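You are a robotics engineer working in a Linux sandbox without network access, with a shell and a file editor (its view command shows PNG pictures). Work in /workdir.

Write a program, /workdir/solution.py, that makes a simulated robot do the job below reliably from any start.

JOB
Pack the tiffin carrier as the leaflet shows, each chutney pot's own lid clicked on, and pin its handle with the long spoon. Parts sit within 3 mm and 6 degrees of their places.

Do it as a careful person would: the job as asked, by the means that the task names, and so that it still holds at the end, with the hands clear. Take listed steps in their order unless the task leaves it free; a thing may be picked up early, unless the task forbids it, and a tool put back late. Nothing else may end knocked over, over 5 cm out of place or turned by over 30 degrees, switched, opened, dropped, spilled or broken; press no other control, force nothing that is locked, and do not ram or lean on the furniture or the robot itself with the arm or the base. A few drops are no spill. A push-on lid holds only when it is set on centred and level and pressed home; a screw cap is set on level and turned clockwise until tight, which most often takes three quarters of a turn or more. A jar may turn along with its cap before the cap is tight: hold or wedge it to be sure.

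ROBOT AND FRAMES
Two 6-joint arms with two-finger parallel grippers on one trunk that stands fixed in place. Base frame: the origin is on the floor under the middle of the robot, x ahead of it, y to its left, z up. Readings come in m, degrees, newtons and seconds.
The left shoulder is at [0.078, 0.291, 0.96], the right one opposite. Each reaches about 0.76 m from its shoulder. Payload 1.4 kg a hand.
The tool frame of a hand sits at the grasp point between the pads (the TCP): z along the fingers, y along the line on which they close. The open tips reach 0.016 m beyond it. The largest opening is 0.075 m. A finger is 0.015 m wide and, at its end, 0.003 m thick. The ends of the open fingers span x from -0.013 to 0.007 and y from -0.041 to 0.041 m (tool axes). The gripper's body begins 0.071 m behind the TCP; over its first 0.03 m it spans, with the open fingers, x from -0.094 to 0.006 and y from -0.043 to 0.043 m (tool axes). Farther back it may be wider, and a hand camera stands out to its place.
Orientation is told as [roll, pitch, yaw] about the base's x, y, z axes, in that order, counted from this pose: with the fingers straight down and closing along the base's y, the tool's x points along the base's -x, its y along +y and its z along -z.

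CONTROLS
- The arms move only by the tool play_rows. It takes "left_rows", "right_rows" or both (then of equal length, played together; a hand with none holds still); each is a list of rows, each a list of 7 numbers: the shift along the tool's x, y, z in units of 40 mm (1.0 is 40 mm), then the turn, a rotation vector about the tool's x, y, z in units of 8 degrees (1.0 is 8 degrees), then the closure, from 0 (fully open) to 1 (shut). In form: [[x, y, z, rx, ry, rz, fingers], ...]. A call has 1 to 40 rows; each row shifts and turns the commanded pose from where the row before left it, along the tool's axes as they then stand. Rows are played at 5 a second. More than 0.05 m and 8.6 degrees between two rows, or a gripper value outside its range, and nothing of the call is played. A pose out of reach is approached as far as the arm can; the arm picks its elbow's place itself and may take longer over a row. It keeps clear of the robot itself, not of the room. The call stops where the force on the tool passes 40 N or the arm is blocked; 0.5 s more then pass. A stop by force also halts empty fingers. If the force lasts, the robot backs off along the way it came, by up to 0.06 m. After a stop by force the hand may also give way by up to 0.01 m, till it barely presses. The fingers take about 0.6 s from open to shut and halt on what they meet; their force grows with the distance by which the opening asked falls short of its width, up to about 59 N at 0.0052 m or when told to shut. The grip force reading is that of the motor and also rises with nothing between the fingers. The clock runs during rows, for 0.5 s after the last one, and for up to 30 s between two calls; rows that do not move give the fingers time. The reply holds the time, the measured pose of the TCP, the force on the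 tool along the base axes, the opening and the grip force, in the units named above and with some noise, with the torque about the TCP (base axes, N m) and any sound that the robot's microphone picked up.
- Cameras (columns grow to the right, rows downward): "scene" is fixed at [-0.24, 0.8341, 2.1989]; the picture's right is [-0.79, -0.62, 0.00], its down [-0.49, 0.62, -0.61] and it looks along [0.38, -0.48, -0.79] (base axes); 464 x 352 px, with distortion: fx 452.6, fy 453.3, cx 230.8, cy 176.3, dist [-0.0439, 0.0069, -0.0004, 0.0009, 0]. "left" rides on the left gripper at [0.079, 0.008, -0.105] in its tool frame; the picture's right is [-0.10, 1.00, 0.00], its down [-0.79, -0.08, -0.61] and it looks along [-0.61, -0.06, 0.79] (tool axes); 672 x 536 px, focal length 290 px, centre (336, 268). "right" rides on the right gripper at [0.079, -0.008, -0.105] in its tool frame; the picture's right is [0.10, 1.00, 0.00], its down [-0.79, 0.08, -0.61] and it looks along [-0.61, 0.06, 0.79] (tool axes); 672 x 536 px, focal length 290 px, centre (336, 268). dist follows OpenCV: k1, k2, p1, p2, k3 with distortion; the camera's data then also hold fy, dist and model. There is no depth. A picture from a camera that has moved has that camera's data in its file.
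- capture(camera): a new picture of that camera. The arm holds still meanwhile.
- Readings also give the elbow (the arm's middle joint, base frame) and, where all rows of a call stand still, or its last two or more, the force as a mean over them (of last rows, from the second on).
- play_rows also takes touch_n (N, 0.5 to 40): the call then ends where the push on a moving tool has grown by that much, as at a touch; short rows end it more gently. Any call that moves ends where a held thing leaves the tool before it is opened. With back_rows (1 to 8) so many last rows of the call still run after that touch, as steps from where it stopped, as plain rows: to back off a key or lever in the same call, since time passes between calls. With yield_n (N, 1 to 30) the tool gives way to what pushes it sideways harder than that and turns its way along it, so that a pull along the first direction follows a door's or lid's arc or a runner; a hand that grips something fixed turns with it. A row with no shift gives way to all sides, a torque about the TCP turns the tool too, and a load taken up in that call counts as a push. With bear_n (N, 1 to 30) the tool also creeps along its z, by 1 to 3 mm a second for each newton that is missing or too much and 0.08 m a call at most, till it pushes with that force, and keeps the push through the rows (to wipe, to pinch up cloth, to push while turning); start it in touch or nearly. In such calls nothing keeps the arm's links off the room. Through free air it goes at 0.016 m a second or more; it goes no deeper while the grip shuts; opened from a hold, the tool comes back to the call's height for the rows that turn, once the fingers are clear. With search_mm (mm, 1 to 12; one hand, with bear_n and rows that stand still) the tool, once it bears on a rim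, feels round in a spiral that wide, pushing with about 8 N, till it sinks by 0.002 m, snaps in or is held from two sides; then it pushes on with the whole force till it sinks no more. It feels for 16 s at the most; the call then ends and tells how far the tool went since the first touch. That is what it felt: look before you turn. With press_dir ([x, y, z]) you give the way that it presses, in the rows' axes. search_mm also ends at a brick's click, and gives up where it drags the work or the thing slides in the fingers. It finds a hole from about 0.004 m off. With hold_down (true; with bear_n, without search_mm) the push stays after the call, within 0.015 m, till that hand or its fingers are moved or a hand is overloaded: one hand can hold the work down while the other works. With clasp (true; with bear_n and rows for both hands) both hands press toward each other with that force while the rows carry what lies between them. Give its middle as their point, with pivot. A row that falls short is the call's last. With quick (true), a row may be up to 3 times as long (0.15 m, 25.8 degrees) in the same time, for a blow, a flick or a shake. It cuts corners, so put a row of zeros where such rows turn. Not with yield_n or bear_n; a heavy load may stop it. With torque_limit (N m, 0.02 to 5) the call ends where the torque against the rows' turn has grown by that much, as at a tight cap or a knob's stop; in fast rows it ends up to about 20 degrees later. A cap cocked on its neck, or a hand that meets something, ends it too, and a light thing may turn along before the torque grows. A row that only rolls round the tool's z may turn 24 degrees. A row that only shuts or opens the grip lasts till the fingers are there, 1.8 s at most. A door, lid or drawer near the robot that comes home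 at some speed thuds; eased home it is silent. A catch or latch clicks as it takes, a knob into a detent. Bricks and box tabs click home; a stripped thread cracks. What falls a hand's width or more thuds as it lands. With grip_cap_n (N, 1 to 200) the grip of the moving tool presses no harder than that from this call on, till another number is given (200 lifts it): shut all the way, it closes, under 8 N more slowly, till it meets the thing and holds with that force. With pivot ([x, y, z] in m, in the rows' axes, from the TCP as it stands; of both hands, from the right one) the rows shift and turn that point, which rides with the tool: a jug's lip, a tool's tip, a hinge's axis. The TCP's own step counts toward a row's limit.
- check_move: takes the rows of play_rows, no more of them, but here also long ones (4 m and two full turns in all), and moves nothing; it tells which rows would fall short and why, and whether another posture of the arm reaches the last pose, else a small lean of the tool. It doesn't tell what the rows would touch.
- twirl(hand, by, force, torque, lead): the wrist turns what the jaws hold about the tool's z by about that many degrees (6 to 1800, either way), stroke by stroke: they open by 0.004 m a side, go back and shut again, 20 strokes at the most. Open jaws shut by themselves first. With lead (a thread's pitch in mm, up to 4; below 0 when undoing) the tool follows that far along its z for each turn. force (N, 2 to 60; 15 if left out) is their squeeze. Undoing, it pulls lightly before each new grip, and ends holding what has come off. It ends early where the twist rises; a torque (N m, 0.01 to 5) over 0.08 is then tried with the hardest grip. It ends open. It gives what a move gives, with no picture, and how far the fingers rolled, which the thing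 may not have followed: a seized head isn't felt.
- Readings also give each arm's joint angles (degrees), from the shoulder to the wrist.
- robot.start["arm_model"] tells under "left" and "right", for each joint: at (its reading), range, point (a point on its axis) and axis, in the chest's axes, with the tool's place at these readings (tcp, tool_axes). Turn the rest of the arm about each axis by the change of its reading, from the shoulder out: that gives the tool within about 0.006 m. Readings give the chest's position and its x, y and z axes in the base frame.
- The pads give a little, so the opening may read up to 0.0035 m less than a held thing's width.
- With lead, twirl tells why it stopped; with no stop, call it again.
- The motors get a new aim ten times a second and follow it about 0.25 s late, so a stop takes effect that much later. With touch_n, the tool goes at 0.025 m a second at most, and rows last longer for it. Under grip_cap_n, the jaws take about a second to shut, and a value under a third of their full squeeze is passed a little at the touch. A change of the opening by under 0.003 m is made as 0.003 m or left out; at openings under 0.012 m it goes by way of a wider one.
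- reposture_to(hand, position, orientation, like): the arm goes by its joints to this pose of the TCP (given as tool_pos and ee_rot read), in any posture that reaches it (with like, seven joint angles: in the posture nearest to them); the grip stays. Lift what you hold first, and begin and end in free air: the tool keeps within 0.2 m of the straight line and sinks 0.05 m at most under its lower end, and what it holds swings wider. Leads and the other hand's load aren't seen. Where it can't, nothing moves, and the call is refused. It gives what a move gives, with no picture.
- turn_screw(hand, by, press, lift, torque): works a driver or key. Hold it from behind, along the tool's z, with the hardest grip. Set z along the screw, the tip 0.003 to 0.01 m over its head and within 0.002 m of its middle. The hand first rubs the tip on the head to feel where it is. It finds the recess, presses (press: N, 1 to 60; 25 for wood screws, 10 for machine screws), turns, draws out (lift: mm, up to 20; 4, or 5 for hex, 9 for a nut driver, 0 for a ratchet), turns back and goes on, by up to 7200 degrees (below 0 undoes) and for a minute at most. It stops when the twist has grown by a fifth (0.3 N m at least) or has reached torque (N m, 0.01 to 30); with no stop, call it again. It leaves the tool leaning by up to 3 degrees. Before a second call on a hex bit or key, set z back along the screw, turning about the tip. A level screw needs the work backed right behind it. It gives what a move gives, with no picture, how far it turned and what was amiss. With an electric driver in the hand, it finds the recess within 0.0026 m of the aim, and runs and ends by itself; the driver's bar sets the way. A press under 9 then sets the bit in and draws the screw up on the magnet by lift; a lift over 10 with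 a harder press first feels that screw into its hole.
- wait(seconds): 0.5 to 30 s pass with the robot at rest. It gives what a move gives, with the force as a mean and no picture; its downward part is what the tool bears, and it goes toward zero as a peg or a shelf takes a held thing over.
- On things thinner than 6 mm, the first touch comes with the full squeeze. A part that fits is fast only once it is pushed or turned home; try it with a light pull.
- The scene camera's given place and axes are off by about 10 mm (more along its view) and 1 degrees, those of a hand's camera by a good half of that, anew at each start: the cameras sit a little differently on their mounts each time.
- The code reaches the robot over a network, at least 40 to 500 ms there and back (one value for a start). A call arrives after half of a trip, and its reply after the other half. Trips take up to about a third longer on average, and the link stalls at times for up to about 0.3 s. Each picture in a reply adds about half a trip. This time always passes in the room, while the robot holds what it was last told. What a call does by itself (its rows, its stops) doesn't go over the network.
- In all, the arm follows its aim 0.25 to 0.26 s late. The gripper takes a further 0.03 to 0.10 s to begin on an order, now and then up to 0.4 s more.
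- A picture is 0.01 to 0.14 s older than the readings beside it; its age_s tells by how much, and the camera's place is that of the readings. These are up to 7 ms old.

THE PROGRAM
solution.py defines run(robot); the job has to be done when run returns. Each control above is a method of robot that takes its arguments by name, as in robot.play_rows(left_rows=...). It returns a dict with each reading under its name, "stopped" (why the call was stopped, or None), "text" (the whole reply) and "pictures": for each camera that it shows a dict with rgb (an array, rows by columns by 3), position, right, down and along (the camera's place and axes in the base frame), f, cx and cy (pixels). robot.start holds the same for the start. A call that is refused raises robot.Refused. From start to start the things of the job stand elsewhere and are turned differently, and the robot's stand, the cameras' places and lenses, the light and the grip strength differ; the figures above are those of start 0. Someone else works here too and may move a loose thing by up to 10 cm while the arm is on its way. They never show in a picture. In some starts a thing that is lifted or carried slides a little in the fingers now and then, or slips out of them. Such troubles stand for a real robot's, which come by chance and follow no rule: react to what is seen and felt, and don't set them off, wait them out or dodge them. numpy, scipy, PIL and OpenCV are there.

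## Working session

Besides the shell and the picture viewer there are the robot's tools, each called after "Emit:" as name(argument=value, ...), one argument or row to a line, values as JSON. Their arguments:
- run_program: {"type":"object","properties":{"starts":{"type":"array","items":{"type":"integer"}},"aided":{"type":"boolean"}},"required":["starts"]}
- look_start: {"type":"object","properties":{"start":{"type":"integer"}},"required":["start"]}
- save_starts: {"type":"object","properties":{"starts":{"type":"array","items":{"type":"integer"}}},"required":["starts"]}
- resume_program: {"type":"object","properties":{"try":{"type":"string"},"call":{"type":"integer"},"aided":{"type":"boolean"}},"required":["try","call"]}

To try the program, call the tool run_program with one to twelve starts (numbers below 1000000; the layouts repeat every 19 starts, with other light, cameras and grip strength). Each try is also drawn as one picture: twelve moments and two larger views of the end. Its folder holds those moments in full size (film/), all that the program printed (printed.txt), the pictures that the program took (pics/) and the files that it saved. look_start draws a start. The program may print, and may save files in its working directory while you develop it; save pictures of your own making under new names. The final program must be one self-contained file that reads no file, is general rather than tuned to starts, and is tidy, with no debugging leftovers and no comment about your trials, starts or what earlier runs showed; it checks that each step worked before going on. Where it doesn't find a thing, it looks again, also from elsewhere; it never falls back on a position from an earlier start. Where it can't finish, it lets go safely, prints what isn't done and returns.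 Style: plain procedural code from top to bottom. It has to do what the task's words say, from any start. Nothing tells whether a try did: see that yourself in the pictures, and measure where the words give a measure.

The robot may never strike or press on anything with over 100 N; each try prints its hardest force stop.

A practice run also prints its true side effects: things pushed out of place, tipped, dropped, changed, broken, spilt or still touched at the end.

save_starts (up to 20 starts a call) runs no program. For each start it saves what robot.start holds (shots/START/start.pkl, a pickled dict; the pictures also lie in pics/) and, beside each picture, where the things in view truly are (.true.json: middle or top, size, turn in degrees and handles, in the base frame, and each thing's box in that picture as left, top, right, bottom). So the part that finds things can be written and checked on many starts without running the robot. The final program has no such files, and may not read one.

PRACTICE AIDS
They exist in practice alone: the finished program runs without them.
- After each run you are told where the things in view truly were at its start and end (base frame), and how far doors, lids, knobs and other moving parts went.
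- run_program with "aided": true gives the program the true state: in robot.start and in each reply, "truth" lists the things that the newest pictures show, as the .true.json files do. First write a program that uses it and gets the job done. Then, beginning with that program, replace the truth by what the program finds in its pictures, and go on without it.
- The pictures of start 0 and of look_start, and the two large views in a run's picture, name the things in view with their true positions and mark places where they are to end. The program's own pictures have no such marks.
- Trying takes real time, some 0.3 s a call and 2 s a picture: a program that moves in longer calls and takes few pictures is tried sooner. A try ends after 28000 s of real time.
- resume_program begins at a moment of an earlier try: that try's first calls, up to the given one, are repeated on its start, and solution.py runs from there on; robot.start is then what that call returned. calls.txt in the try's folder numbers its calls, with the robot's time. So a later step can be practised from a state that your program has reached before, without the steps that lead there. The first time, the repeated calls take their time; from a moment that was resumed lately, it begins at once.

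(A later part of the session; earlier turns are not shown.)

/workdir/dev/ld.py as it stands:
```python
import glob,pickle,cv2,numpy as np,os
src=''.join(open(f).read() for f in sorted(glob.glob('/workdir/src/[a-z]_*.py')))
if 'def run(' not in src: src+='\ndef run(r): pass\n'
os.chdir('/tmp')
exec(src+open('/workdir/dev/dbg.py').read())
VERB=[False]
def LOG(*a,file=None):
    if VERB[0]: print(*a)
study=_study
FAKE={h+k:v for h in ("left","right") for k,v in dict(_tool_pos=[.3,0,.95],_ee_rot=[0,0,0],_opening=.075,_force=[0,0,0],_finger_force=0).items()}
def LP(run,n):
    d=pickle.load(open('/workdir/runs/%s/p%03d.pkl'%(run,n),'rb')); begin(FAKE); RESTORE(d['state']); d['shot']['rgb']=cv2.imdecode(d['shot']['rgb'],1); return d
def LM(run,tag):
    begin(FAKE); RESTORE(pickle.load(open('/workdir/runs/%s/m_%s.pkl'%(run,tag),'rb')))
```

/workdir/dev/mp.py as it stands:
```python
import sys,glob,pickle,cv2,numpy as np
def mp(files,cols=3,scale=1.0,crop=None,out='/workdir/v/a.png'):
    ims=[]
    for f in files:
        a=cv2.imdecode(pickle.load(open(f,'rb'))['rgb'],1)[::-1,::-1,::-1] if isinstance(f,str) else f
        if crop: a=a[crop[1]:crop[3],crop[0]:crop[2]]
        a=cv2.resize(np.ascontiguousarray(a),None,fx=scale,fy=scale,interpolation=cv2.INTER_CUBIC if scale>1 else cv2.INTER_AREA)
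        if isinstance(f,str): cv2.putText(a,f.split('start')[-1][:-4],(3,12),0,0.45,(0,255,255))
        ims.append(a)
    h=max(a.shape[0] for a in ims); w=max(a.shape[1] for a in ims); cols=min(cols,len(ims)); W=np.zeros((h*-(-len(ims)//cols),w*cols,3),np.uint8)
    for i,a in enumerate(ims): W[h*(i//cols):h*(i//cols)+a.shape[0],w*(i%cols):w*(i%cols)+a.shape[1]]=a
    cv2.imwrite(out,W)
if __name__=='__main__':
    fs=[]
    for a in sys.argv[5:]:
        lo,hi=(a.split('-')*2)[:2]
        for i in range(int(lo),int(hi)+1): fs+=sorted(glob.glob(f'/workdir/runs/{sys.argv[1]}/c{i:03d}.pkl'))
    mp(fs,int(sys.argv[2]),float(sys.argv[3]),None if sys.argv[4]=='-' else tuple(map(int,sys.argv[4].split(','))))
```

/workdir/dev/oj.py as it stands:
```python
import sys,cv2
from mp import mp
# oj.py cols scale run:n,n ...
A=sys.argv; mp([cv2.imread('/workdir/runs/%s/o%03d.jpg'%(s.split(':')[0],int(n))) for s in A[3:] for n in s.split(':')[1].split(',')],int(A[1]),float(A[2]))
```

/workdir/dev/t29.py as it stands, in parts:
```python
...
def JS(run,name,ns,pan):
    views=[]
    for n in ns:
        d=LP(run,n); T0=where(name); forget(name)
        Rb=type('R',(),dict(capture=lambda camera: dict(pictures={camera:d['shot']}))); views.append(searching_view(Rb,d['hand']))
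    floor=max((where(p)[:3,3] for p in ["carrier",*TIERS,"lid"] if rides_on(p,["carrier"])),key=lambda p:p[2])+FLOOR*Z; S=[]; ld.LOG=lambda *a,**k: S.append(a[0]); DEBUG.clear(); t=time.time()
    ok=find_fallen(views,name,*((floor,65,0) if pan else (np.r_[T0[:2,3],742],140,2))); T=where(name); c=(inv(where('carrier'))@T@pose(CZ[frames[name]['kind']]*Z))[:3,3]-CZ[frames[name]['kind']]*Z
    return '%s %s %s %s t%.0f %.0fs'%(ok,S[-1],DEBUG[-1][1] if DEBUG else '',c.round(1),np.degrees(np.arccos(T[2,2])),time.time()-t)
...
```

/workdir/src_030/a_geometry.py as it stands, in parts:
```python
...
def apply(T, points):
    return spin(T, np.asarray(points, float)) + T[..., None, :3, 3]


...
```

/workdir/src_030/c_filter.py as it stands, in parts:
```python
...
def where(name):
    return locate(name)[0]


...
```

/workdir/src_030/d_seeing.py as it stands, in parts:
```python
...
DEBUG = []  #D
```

```bash
cd /workdir/dev; python3 oj.py 3 0.7 030_start119:124,125,126,269,270 030_start126:133; cat > t48.py <<'E'
from t29 import *
for r,ns in ('030_start119',(124,125,126)),('030_start119',(124,125,126,127)),('030_start119',(164,165,166)),('030_start126',(115,116,117)),('030_start126',(115,116,117,118)),('030_start126',(135,136,137)),('029_start121',(127,128,129)),('029_start122',(138,139,140)),('029_start122',(182,183,184)):
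    print(r[-3:],JS(r,'handle',ns,False), [d[1:] for d in DEBUG[-9:] if d[0]=='handle'][:3], apply(where('handle'),[[0,0,33]]).round())
E
python3 t48.py; grep "grip plan handle" ../runs/030_start1{19,26}/log.txt | cut -c18-150; awk '$1>=66 && $1<=76' ../runs/030_start119/log.txt | cut -c1-140
```

```text
119 False   lying 0.52 0.63 [305.2 223.2   4.5] t0 11s [(0.64, 1.3, 7), (0.63, 1.3, 7), (0.63, 1.1, 7)] [[ 671. -267.  777.]]
119 False   lying 0.53 0.65 [305.2 223.2   4.5] t0 14s [(0.65, 1.4, 7), (0.65, 1.4, 7), (0.65, 1.3, 7)] [[ 671. -267.  777.]]
119 False   lying 0.53 0.58 [306.3 222.    4.9] t0 11s [(0.57, 0.9, 7), (0.58, 0.7, 7), (0.58, 0.7, 7)] [[ 671. -267.  777.]]
126 False   lying 0.57 0.69 [297.5 146.7   4.2] t0 11s [(0.68, 1.4, 8), (0.69, 0.7, 8), (0.69, 0.7, 8)] [[ 594. -227.  777.]]
126 False   lying 0.55 0.68 [297.5 146.7   4.3] t0 14s [(0.69, 0.8, 8), (0.69, 0.6, 8), (0.68, 0.7, 8)] [[ 594. -227.  777.]]
126 False   lying 0.62 0.68 [315.  211.6  -8.2] t95 11s [(0.69, 0.7, 7), (0.68, 0.9, 7), (0.68, 0.9, 7)] [[ 662. -233.  764.]]
121 False   lying 0.57 0.67 [184.6  25.8   4. ] t0 11s [(0.67, 1.6, 9), (0.67, 1.6, 9), (0.67, 1.6, 9)] [[ 460. -143.  777.]]
122 False   lying 0.30 0.39 [ 8.8 78.7  4. ] t0 10s [(0.39, 0.9, 8), (0.39, 1.0, 8), (0.39, 1.0, 8)] [[464.  30. 777.]]
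122 False   lying 0.38 0.4 [ 8.6 78.5  4.1] t0 10s [(0.41, 0.9, 8), (0.41, 0.7, 8), (0.4, 0.7, 8)] [[464.  30. 777.]]
119/log.txt:370 grip plan handle right style/gap,spare x2 [  0.   10.  -25.   50.   16.6  22.   39. ]
119/log.txt:713 grip plan handle right style/gap,spare x2 [  0.   15.  -40.   26.8   6.5  21.9  56.1]
119/log.txt:736 grip plan handle right style/gap,spare x2 [  0.   15.  -40.   25.9   5.8  21.9  56.1]
119/log.txt:793 grip plan handle right style/gap,spare x2 [  0.   15.  -40.   24.6   1.8  21.9  56. ]
126/log.txt:311 grip plan handle right style/gap,spare x2 [  0.   15.  -20.   50.   14.1  23.   30.5]
126/log.txt:361 grip plan handle right style/gap,spare x2 [  0.   15.  -30.   50.   13.2  24.8  47.7]
126/log.txt:376 grip plan handle right style/gap,spare x2 [  0.   15.  -30.   50.   13.1  24.8  48. ]
126/log.txt:388 grip plan handle right style/gap,spare x2 [  0.   25.  -30.   50.   14.7  21.8  59.9]
126/log.txt:448 grip plan handle right style/gap,spare x2 [  0.    5.  -20.   48.7   9.6  31.   18.1]
67 pic 43 right rig:0.87:0.2:1 seid:0.87:0.6:4 spo:0.86:0.2:3 thva:0.69:0.3:3 fiva:0.62:0.2:3 han:0.6:1.1:1 fiid:0.85:0.4:2
69 settle right 2 [ 0.66  0.05 -0.41] [-0.12 -0.16  0.03]
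70 grip right 0.0 3.5 -> 43.7 3.5
72 pic 44 right seid:0.86:0.9:3 spo:0.86:0.9:3 thva:0.7:0.8:2 fiva:0.72:0.4:2 han:0.67:0.9:1 fiid:0.81:1.2:4
72 in hand first idli [ 0.08 -0.01  0.57] [ 0.18 -1.01  0.06]
72 release first idli [ -7.  -4. 176.] 0.35 []
72 way 16 [ 6. 12. 75.] -8.0 [-5  0  5  5  5  5  6  7  8  8 10 10 11 12 13 14]
72 travel right [385.39 -24.16 846.56] legs 3 tried 144 ends [24.04 14.12]
75   MOVED carrier 0.47 1
75   MOVED first idli 0.45 1
75 pic 45 right foid:0.85:1.0:3 thid:0.79:0.5:2 spo:0.66:0.5:2 seva:0.79:0.4:2 lid:0.74:2.2:5 han:0.57:2.1:1 car:0.73:1.9:16 fiid:0.82:1.2:1
75 CHECK top fiid true(19.7 -19.9 86.4 t5) mine(18.9 -18.8 84.8 t5.8) | C [0.401, -0.006] -79.0 0
75 MISHAP the right arm cannot reach
75 STEP first idli 2
76 grip right 0.0 3.5 -> 43.0 3.5
76 release first idli [  0.   0. -32.] 0.01 []
76 way 8 [ 0.  0. 35.] 0.0 [-4  1  6 11 16 21 26 31]
76 travel right [ 446.07 -395.76  807.08] legs 3 tried 31 ends [11.98 31.11]
```

View /workdir/v/a.png

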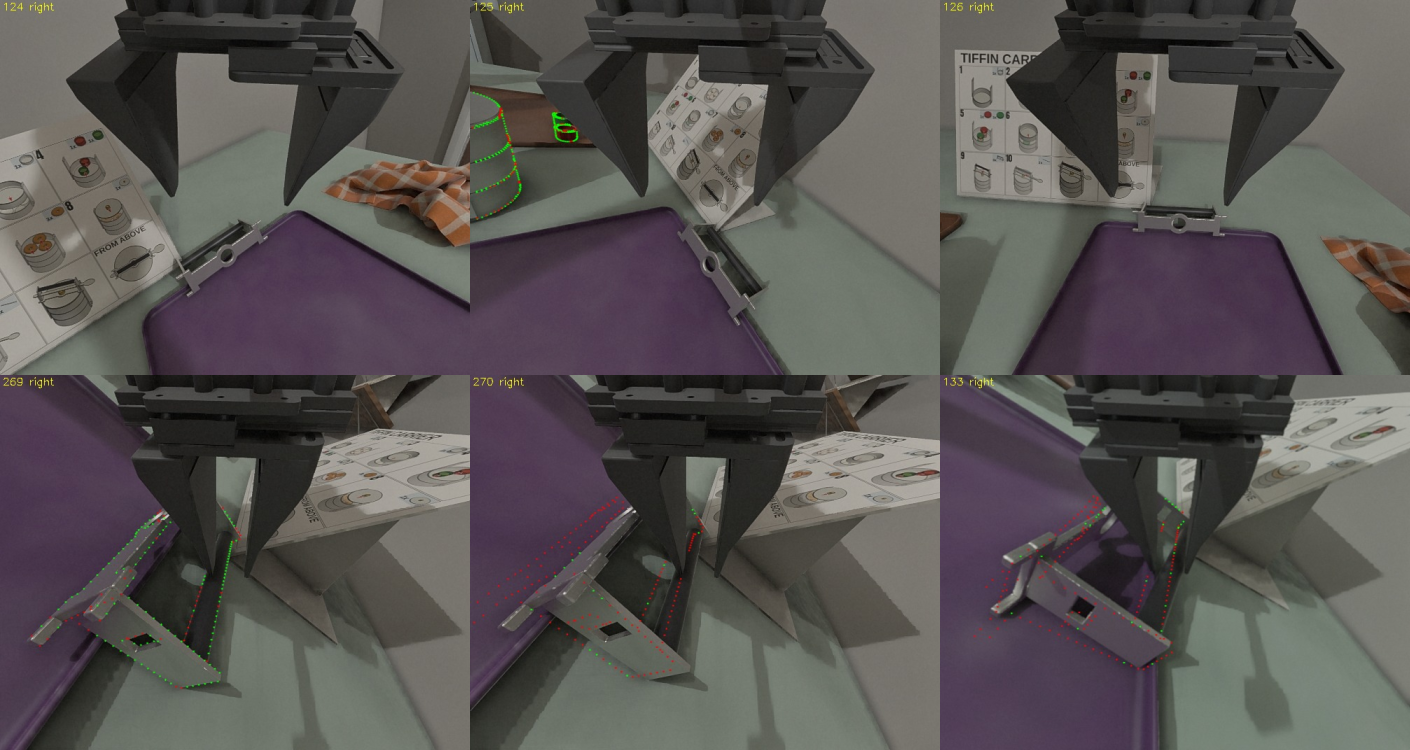

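```bash
cd /workdir; wc -l src/*; ls
```

```text
  116 src/a_geometry.py
  110 src/b_shapes.py
  126 src/c_filter.py
  222 src/d_seeing.py
  278 src/e_moving.py
  216 src/f_survey.py
  145 src/g_planning.py
  374 src/h_job.py
 1587 total
dev
final_028.py
pics
runs
shots
solution.py
src
src_019
src_020
src_021
src_024
src_026
src_027
src_030
start0
tools_truth.py
v
```

```bash
cd /workdir; cat src/g_*.py
```

```text
# ---------------------------------------------------------------- choosing grips and ways

PLACES = {  # the leaflet's steps in their order: what a thing goes on, and where
    IDLIS[0]: ("carrier", (26.2, -26.2, FLOOR)),
    IDLIS[1]: ("carrier", (-26.2, -26.2, FLOOR)),
    IDLIS[2]: ("carrier", (26.2, 26.2, FLOOR)),
    IDLIS[3]: ("carrier", (-26.2, 26.2, FLOOR)),
    TIERS[0]: ("carrier", (0, 0, PITCH)),
    "red pot": ("carrier", (0, 30, PITCH + FLOOR)),
    "green pot": ("carrier", (0, -30, PITCH + FLOOR)),
    "red cap": ("red pot", (0, 0, 19.5)),
    "green cap": ("green pot", (0, 0, 19.5)),
    TIERS[1]: ("carrier", (0, 0, 2 * PITCH)),
    VADAS[0]: ("carrier", (28.6, -16.5, 2 * PITCH + FLOOR)),
    VADAS[1]: ("carrier", (-28.6, -16.5, 2 * PITCH + FLOOR)),
    VADAS[2]: ("carrier", (0, 33, 2 * PITCH + FLOOR)),
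    "lid": ("carrier", (0, 0, 3 * PITCH)),
    "handle": ("carrier", (0, 0, 132)),
    "spoon": ("carrier", (17.8, 0, 148.3)),
}
# The fingers open by up to "gape" more than a thing's width, touch it at "point" and reach past that by "depth".
# "turns" leave a thing alike. It comes from "entry" or else from above, goes to its place against "axis", and is lined
# up at each of the distances "stops" but the last, where it is let go at one of the "slopes". The other hand watches
# that from "views": a distance along the axis and a viewpoint. A "packed" thing is nearly in place and is gripped again
# only to be shifted a little. A long thing that has rolled over is righted by its "end": the place along it, the tool's
# tilt and the width there.
USUAL = dict(headings=[0], leans=range(-10, 41, 5), tilts=[0], turns=range(0, 360, 4), gape=18, force=200,
             entry=None, axis=Z, stops=[6, 0.5], slopes=[0], views=[], end=None)
ASIDE, ABOVE, IN_FRONT = (15, -10, 10, 270, 0.3, -50), (80, -120, 10, 230, 0, 30), (25, -20, 55, 210, 0.2, 30)
GRIPS = {
    "carrier": dict(USUAL, point=(-71.6, 0, 140), depth=16, width=3, weight=2.3, headings=[90], turns=[0]),
    "tier": dict(USUAL, point=(0, -66, 34), depth=12, width=3, weight=1.3, headings=[0, 180],
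                 entry=(0, -55, 18), stops=[7, 0.5], views=[ASIDE]),
    "lid": dict(USUAL, point=(0, 0, 20), depth=7, width=19.4, weight=1, entry=(0, -55, 18), stops=[8, 0.5], views=[ASIDE]),
    "handle": dict(USUAL, point=(0, 0, 57.4), depth=10, width=14, weight=1, tilts=range(-40, 41, 5), turns=[0, 180],
                   stops=[44, 34, 22, 12, 1], views=[ASIDE], end=(-69, 0, 26)),
    "spoon": dict(USUAL, point=(54.7, 0, 12), depth=3.3, width=12, weight=0.4, headings=[0, 180], leans=[-10, 0, 30], turns=[0],
                  entry=(190, 0, 0), axis=X, stops=[167.5, 159, 151, 30.5, 22.5, 13], views=[ABOVE, IN_FRONT], end=(-97, -90, 3)),
    "packed spoon": dict(USUAL, point=BOWL, depth=7, width=31, weight=0.2, headings=[0, 180], turns=[0],
                         axis=X, stops=[10, 0], views=[IN_FRONT]),
    "pot": dict(USUAL, point=(0, 0, 21), depth=7, width=44, weight=0.4, force=12, stops=[2.5]),
    "closed pot": dict(USUAL, point=(0, 0, 26), depth=5, width=50.6, weight=0.4, force=8, stops=[2.5]),
    "cap": dict(USUAL, point=(0, 0, 6), depth=3, width=50.6, weight=0, force=8, stops=[9, 3]),
    "idli": dict(USUAL, point=(0, 0, 9.6), depth=5, width=46, weight=0.2, force=3.5, stops=[7], slopes=[0, -5, 5, -10, 10]),
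    "packed idli": dict(USUAL, point=(0, 0, 9.6), depth=0, width=45.5, weight=0.1, force=3.5, stops=[1], tilts=[0, -5, 5]),
    "vada": dict(USUAL, point=(0, 0, 10), depth=5, width=52, weight=0.2, force=3.5, stops=[5], slopes=[0, -5, 5]),
    "packed vada": dict(USUAL, point=(0, 0, 10), depth=2, width=52, weight=0.1, force=3.5, stops=[1], tilts=[0, -5, 5]),
}
GRIPS["lying handle"] = dict(GRIPS["handle"], depth=4, gape=7)


def style_of(name):
    return GRIPS["lying handle" if name == "handle" and where(name)[2, 2] < 0.5 else frames[name]["kind"]]


def trouble(hand, poses, name, rise):
    """How tight the hand is at each of the poses round a thing, and whether it can rise from there."""
    spare = np.minimum(reach(hand, poses), reach(hand, pose(rise * Z) @ poses))
    gaps = np.full(spare.shape, -50.0)
    if spare.max() > 1:
        gaps[spare > 1] = hand_gap(hand, poses[spare > 1], style_of(name)["width"] + 4, obstacles(hand, [name]))
    DEV['gaps'] = gaps, spare  #D
    return np.exp(-gaps / 3) + np.exp(-spare.clip(0) / 3) + (angles_for(hand, poses)[..., 5] / 1000)**2


def rolled(name, angle):
    """The turn, in a long thing's own frame, about the line along it on which it is gripped."""
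    point = pose(style_of(name)["point"])
    return point @ pose(R=turn(np.multiply.outer(angle, X))) @ inv(point)


def roll_of(name):
    """By how much the handle or the spoon has rolled over, if it has."""
    _, y, z = where(name)[2, :3]
    return (np.degrees(np.arctan2(y, z)) + 135) % 360 - 135 if z < 0.5 and style_of(name)["end"] else 0


def turns_of(name):
    return pose(R=turn(np.outer(style_of(name)["turns"], Z)))


def releases(hand, name, goal, holds):
    """The poses in its goal's frame at which a thing may be let go, and the trouble of each with each hold."""
    style = style_of(name)
    tilts = np.outer(style["slopes"], np.cross(holds[0, :3, 1], Z))
    options = (turns_of(name)[:, None] @ pose(-3 * Z, turn(tilts)) @ pose(3 * Z)).reshape(-1, 4, 4)
    shifts = [*np.outer([1, 0.5], style["entry"])] if style["entry"] else []
    troubles = [trouble(hand, goal @ pose(shift) @ options @ holds[:, None], name, 30 if name in ("handle", "spoon") else 80)
                for shift in shifts + [style["stops"][-1] * style["axis"]]]
    return options, sum(troubles) + 16 * (1 - options[:, 2, 2])


def choose_grip(hand, name, goal):
    """The tool's pose in the thing's frame that is best for taking it and for letting it go at its goal.
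    The fingers should close along a level line; after a failed grip along another, or elsewhere on the spoon."""
    style, turns, failed = style_of(name), rolled(name, -roll_of(name)) @ turns_of(name), frames[name]["failed"]
    point = style["point"] - 34 * X * (len(failed) % 3 if frames[name]["kind"] == "spoon" else 0)
    angles = grid(style["headings"], style["leans"], style["tilts"])
    holds = pose(point, facing(*angles.T)) @ pose((style["depth"] - 16) * Z + np.outer(angles[:, 1] / 20, X))
    holds[:, 2, 3] += (1.6 - apply(holds, [[7, 0, 16]])[:, 0, 2]).clip(0)
    taking = trouble(hand, where(name) @ turns @ holds[:, None], name, 80 if frames[name]["on"] and not style["views"] else 50)
    closing = (where(name) @ turns)[:, :3, 1]
    taking += 3 * closing[:, 2]**2 * (len(turns) > 2) + sum(0.1 * (closing @ way)**4 for way in failed)
    g1 = DEV['gaps']  #D
    leaving = releases(hand, name, goal, holds)[1]
    best = np.argmin(taking.min(1) + leaving.min(1).clip(0, 2) + norm((angles[:, 1:] - [10, 0]) / 100, axis=1)**2)
    if taking[best].min() > 2.2:
        raise RuntimeError(f"the {hand} hand has no grip on the {name}")
    i, j = taking[best].argmin(), leaving[best].argmin(); DEV['plan'] = (*angles[best], g1[0][best, i], g1[1][best, i], DEV['gaps'][0][best, j], DEV['gaps'][1][best, j]); LOG('grip plan', name, hand, 'style/gap,spare x2', np.round(DEV['plan'], 1))  #D
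    return turns[taking[best].argmin()] @ holds[best]


def choose_meeting(name):
    """Where the right tool can hold a rolled thing so that the left one can take its end and right it, and the left one's hold."""
    (along, tilt, _), held = style_of(name)["end"], inv(where(name)) @ where("right")
    rolls, points = rolled(name, -roll_of(name) * np.linspace(0, 1, 5)), things_cloud([name])
    draws = chance.uniform([380, -300, 880, -100, 0, -15, 60], [540, 50, 1050, -20, 50, 50, 135], (20000, 7))
    turns = chance.choice(turns_of(name), len(draws))
    spots = pose(draws[:, :3], Rotation.from_euler("ZYX", draws[:, 3:6], degrees=True).as_matrix()) @ turns @ inv(rolls[-1])
    holds = turns @ pose([along, 0, style_of(name)["point"][2]], facing(0, draws[:, 6], tilt))
    ways = np.concatenate([spots[:, None] @ rolls @ holds[:, None] @ pose(back * Z) for back in (0, -50)], 1)
    spare = np.minimum(reach("right", spots @ held), reach("left", ways).min(1))
    for k in np.argsort(-spare.clip(0, 15))[:np.sum(spare > 3)]:
        T = spots[k] @ held
        if min(clearance("right", T[None], points)[0], clearance("left", ways[k], np.r_[points, arm_cloud("right", T)]).min()) > 20:
            LOG("meeting", draws[k].round(), "spare %.0f" % spare[k], "of", np.sum(spare > 3), "turn", turns[k, 0, 0].round())  #D
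            return T, holds[k]
    raise RuntimeError(f"the hands cannot meet to right the {name}")


def way_out(hand, T):
    """Steps up from T, each to the side where there is more room, till the hand is in the open or the arm at its limit."""
    steps, way, points = grid([0, -1.5, 1.5], [0, -1.5, 1.5], [5], [0], [0], [0, -1.2, 1.2]), [T], obstacles(hand)
    points = points[norm(points - T[:3, 3], axis=1) < 300]
    while len(way) < 40:
        options = pose(way[-1][:3, 3] + steps[:, :3], turn(steps[:, 3:]) @ way[-1][:3, :3])
        gaps, spare = clearance(hand, options, points), reach(hand, options)
        best = np.argmax(np.minimum(gaps, len(way) - 1) + np.minimum(spare, 3) - 0.5 * norm(steps, axis=1))
        way.append(options[best])
        if len(way) > 7 and (gaps[best] > 14 or spare[best] < 1.8):
            break
    LOG("way", len(way), (way[-1] - T)[:3, 3], turn_of(way[-1] @ inv(T))[2].round(), clearance(hand, np.array(way), points).round().astype(int))  #D
    return np.array(way)
```

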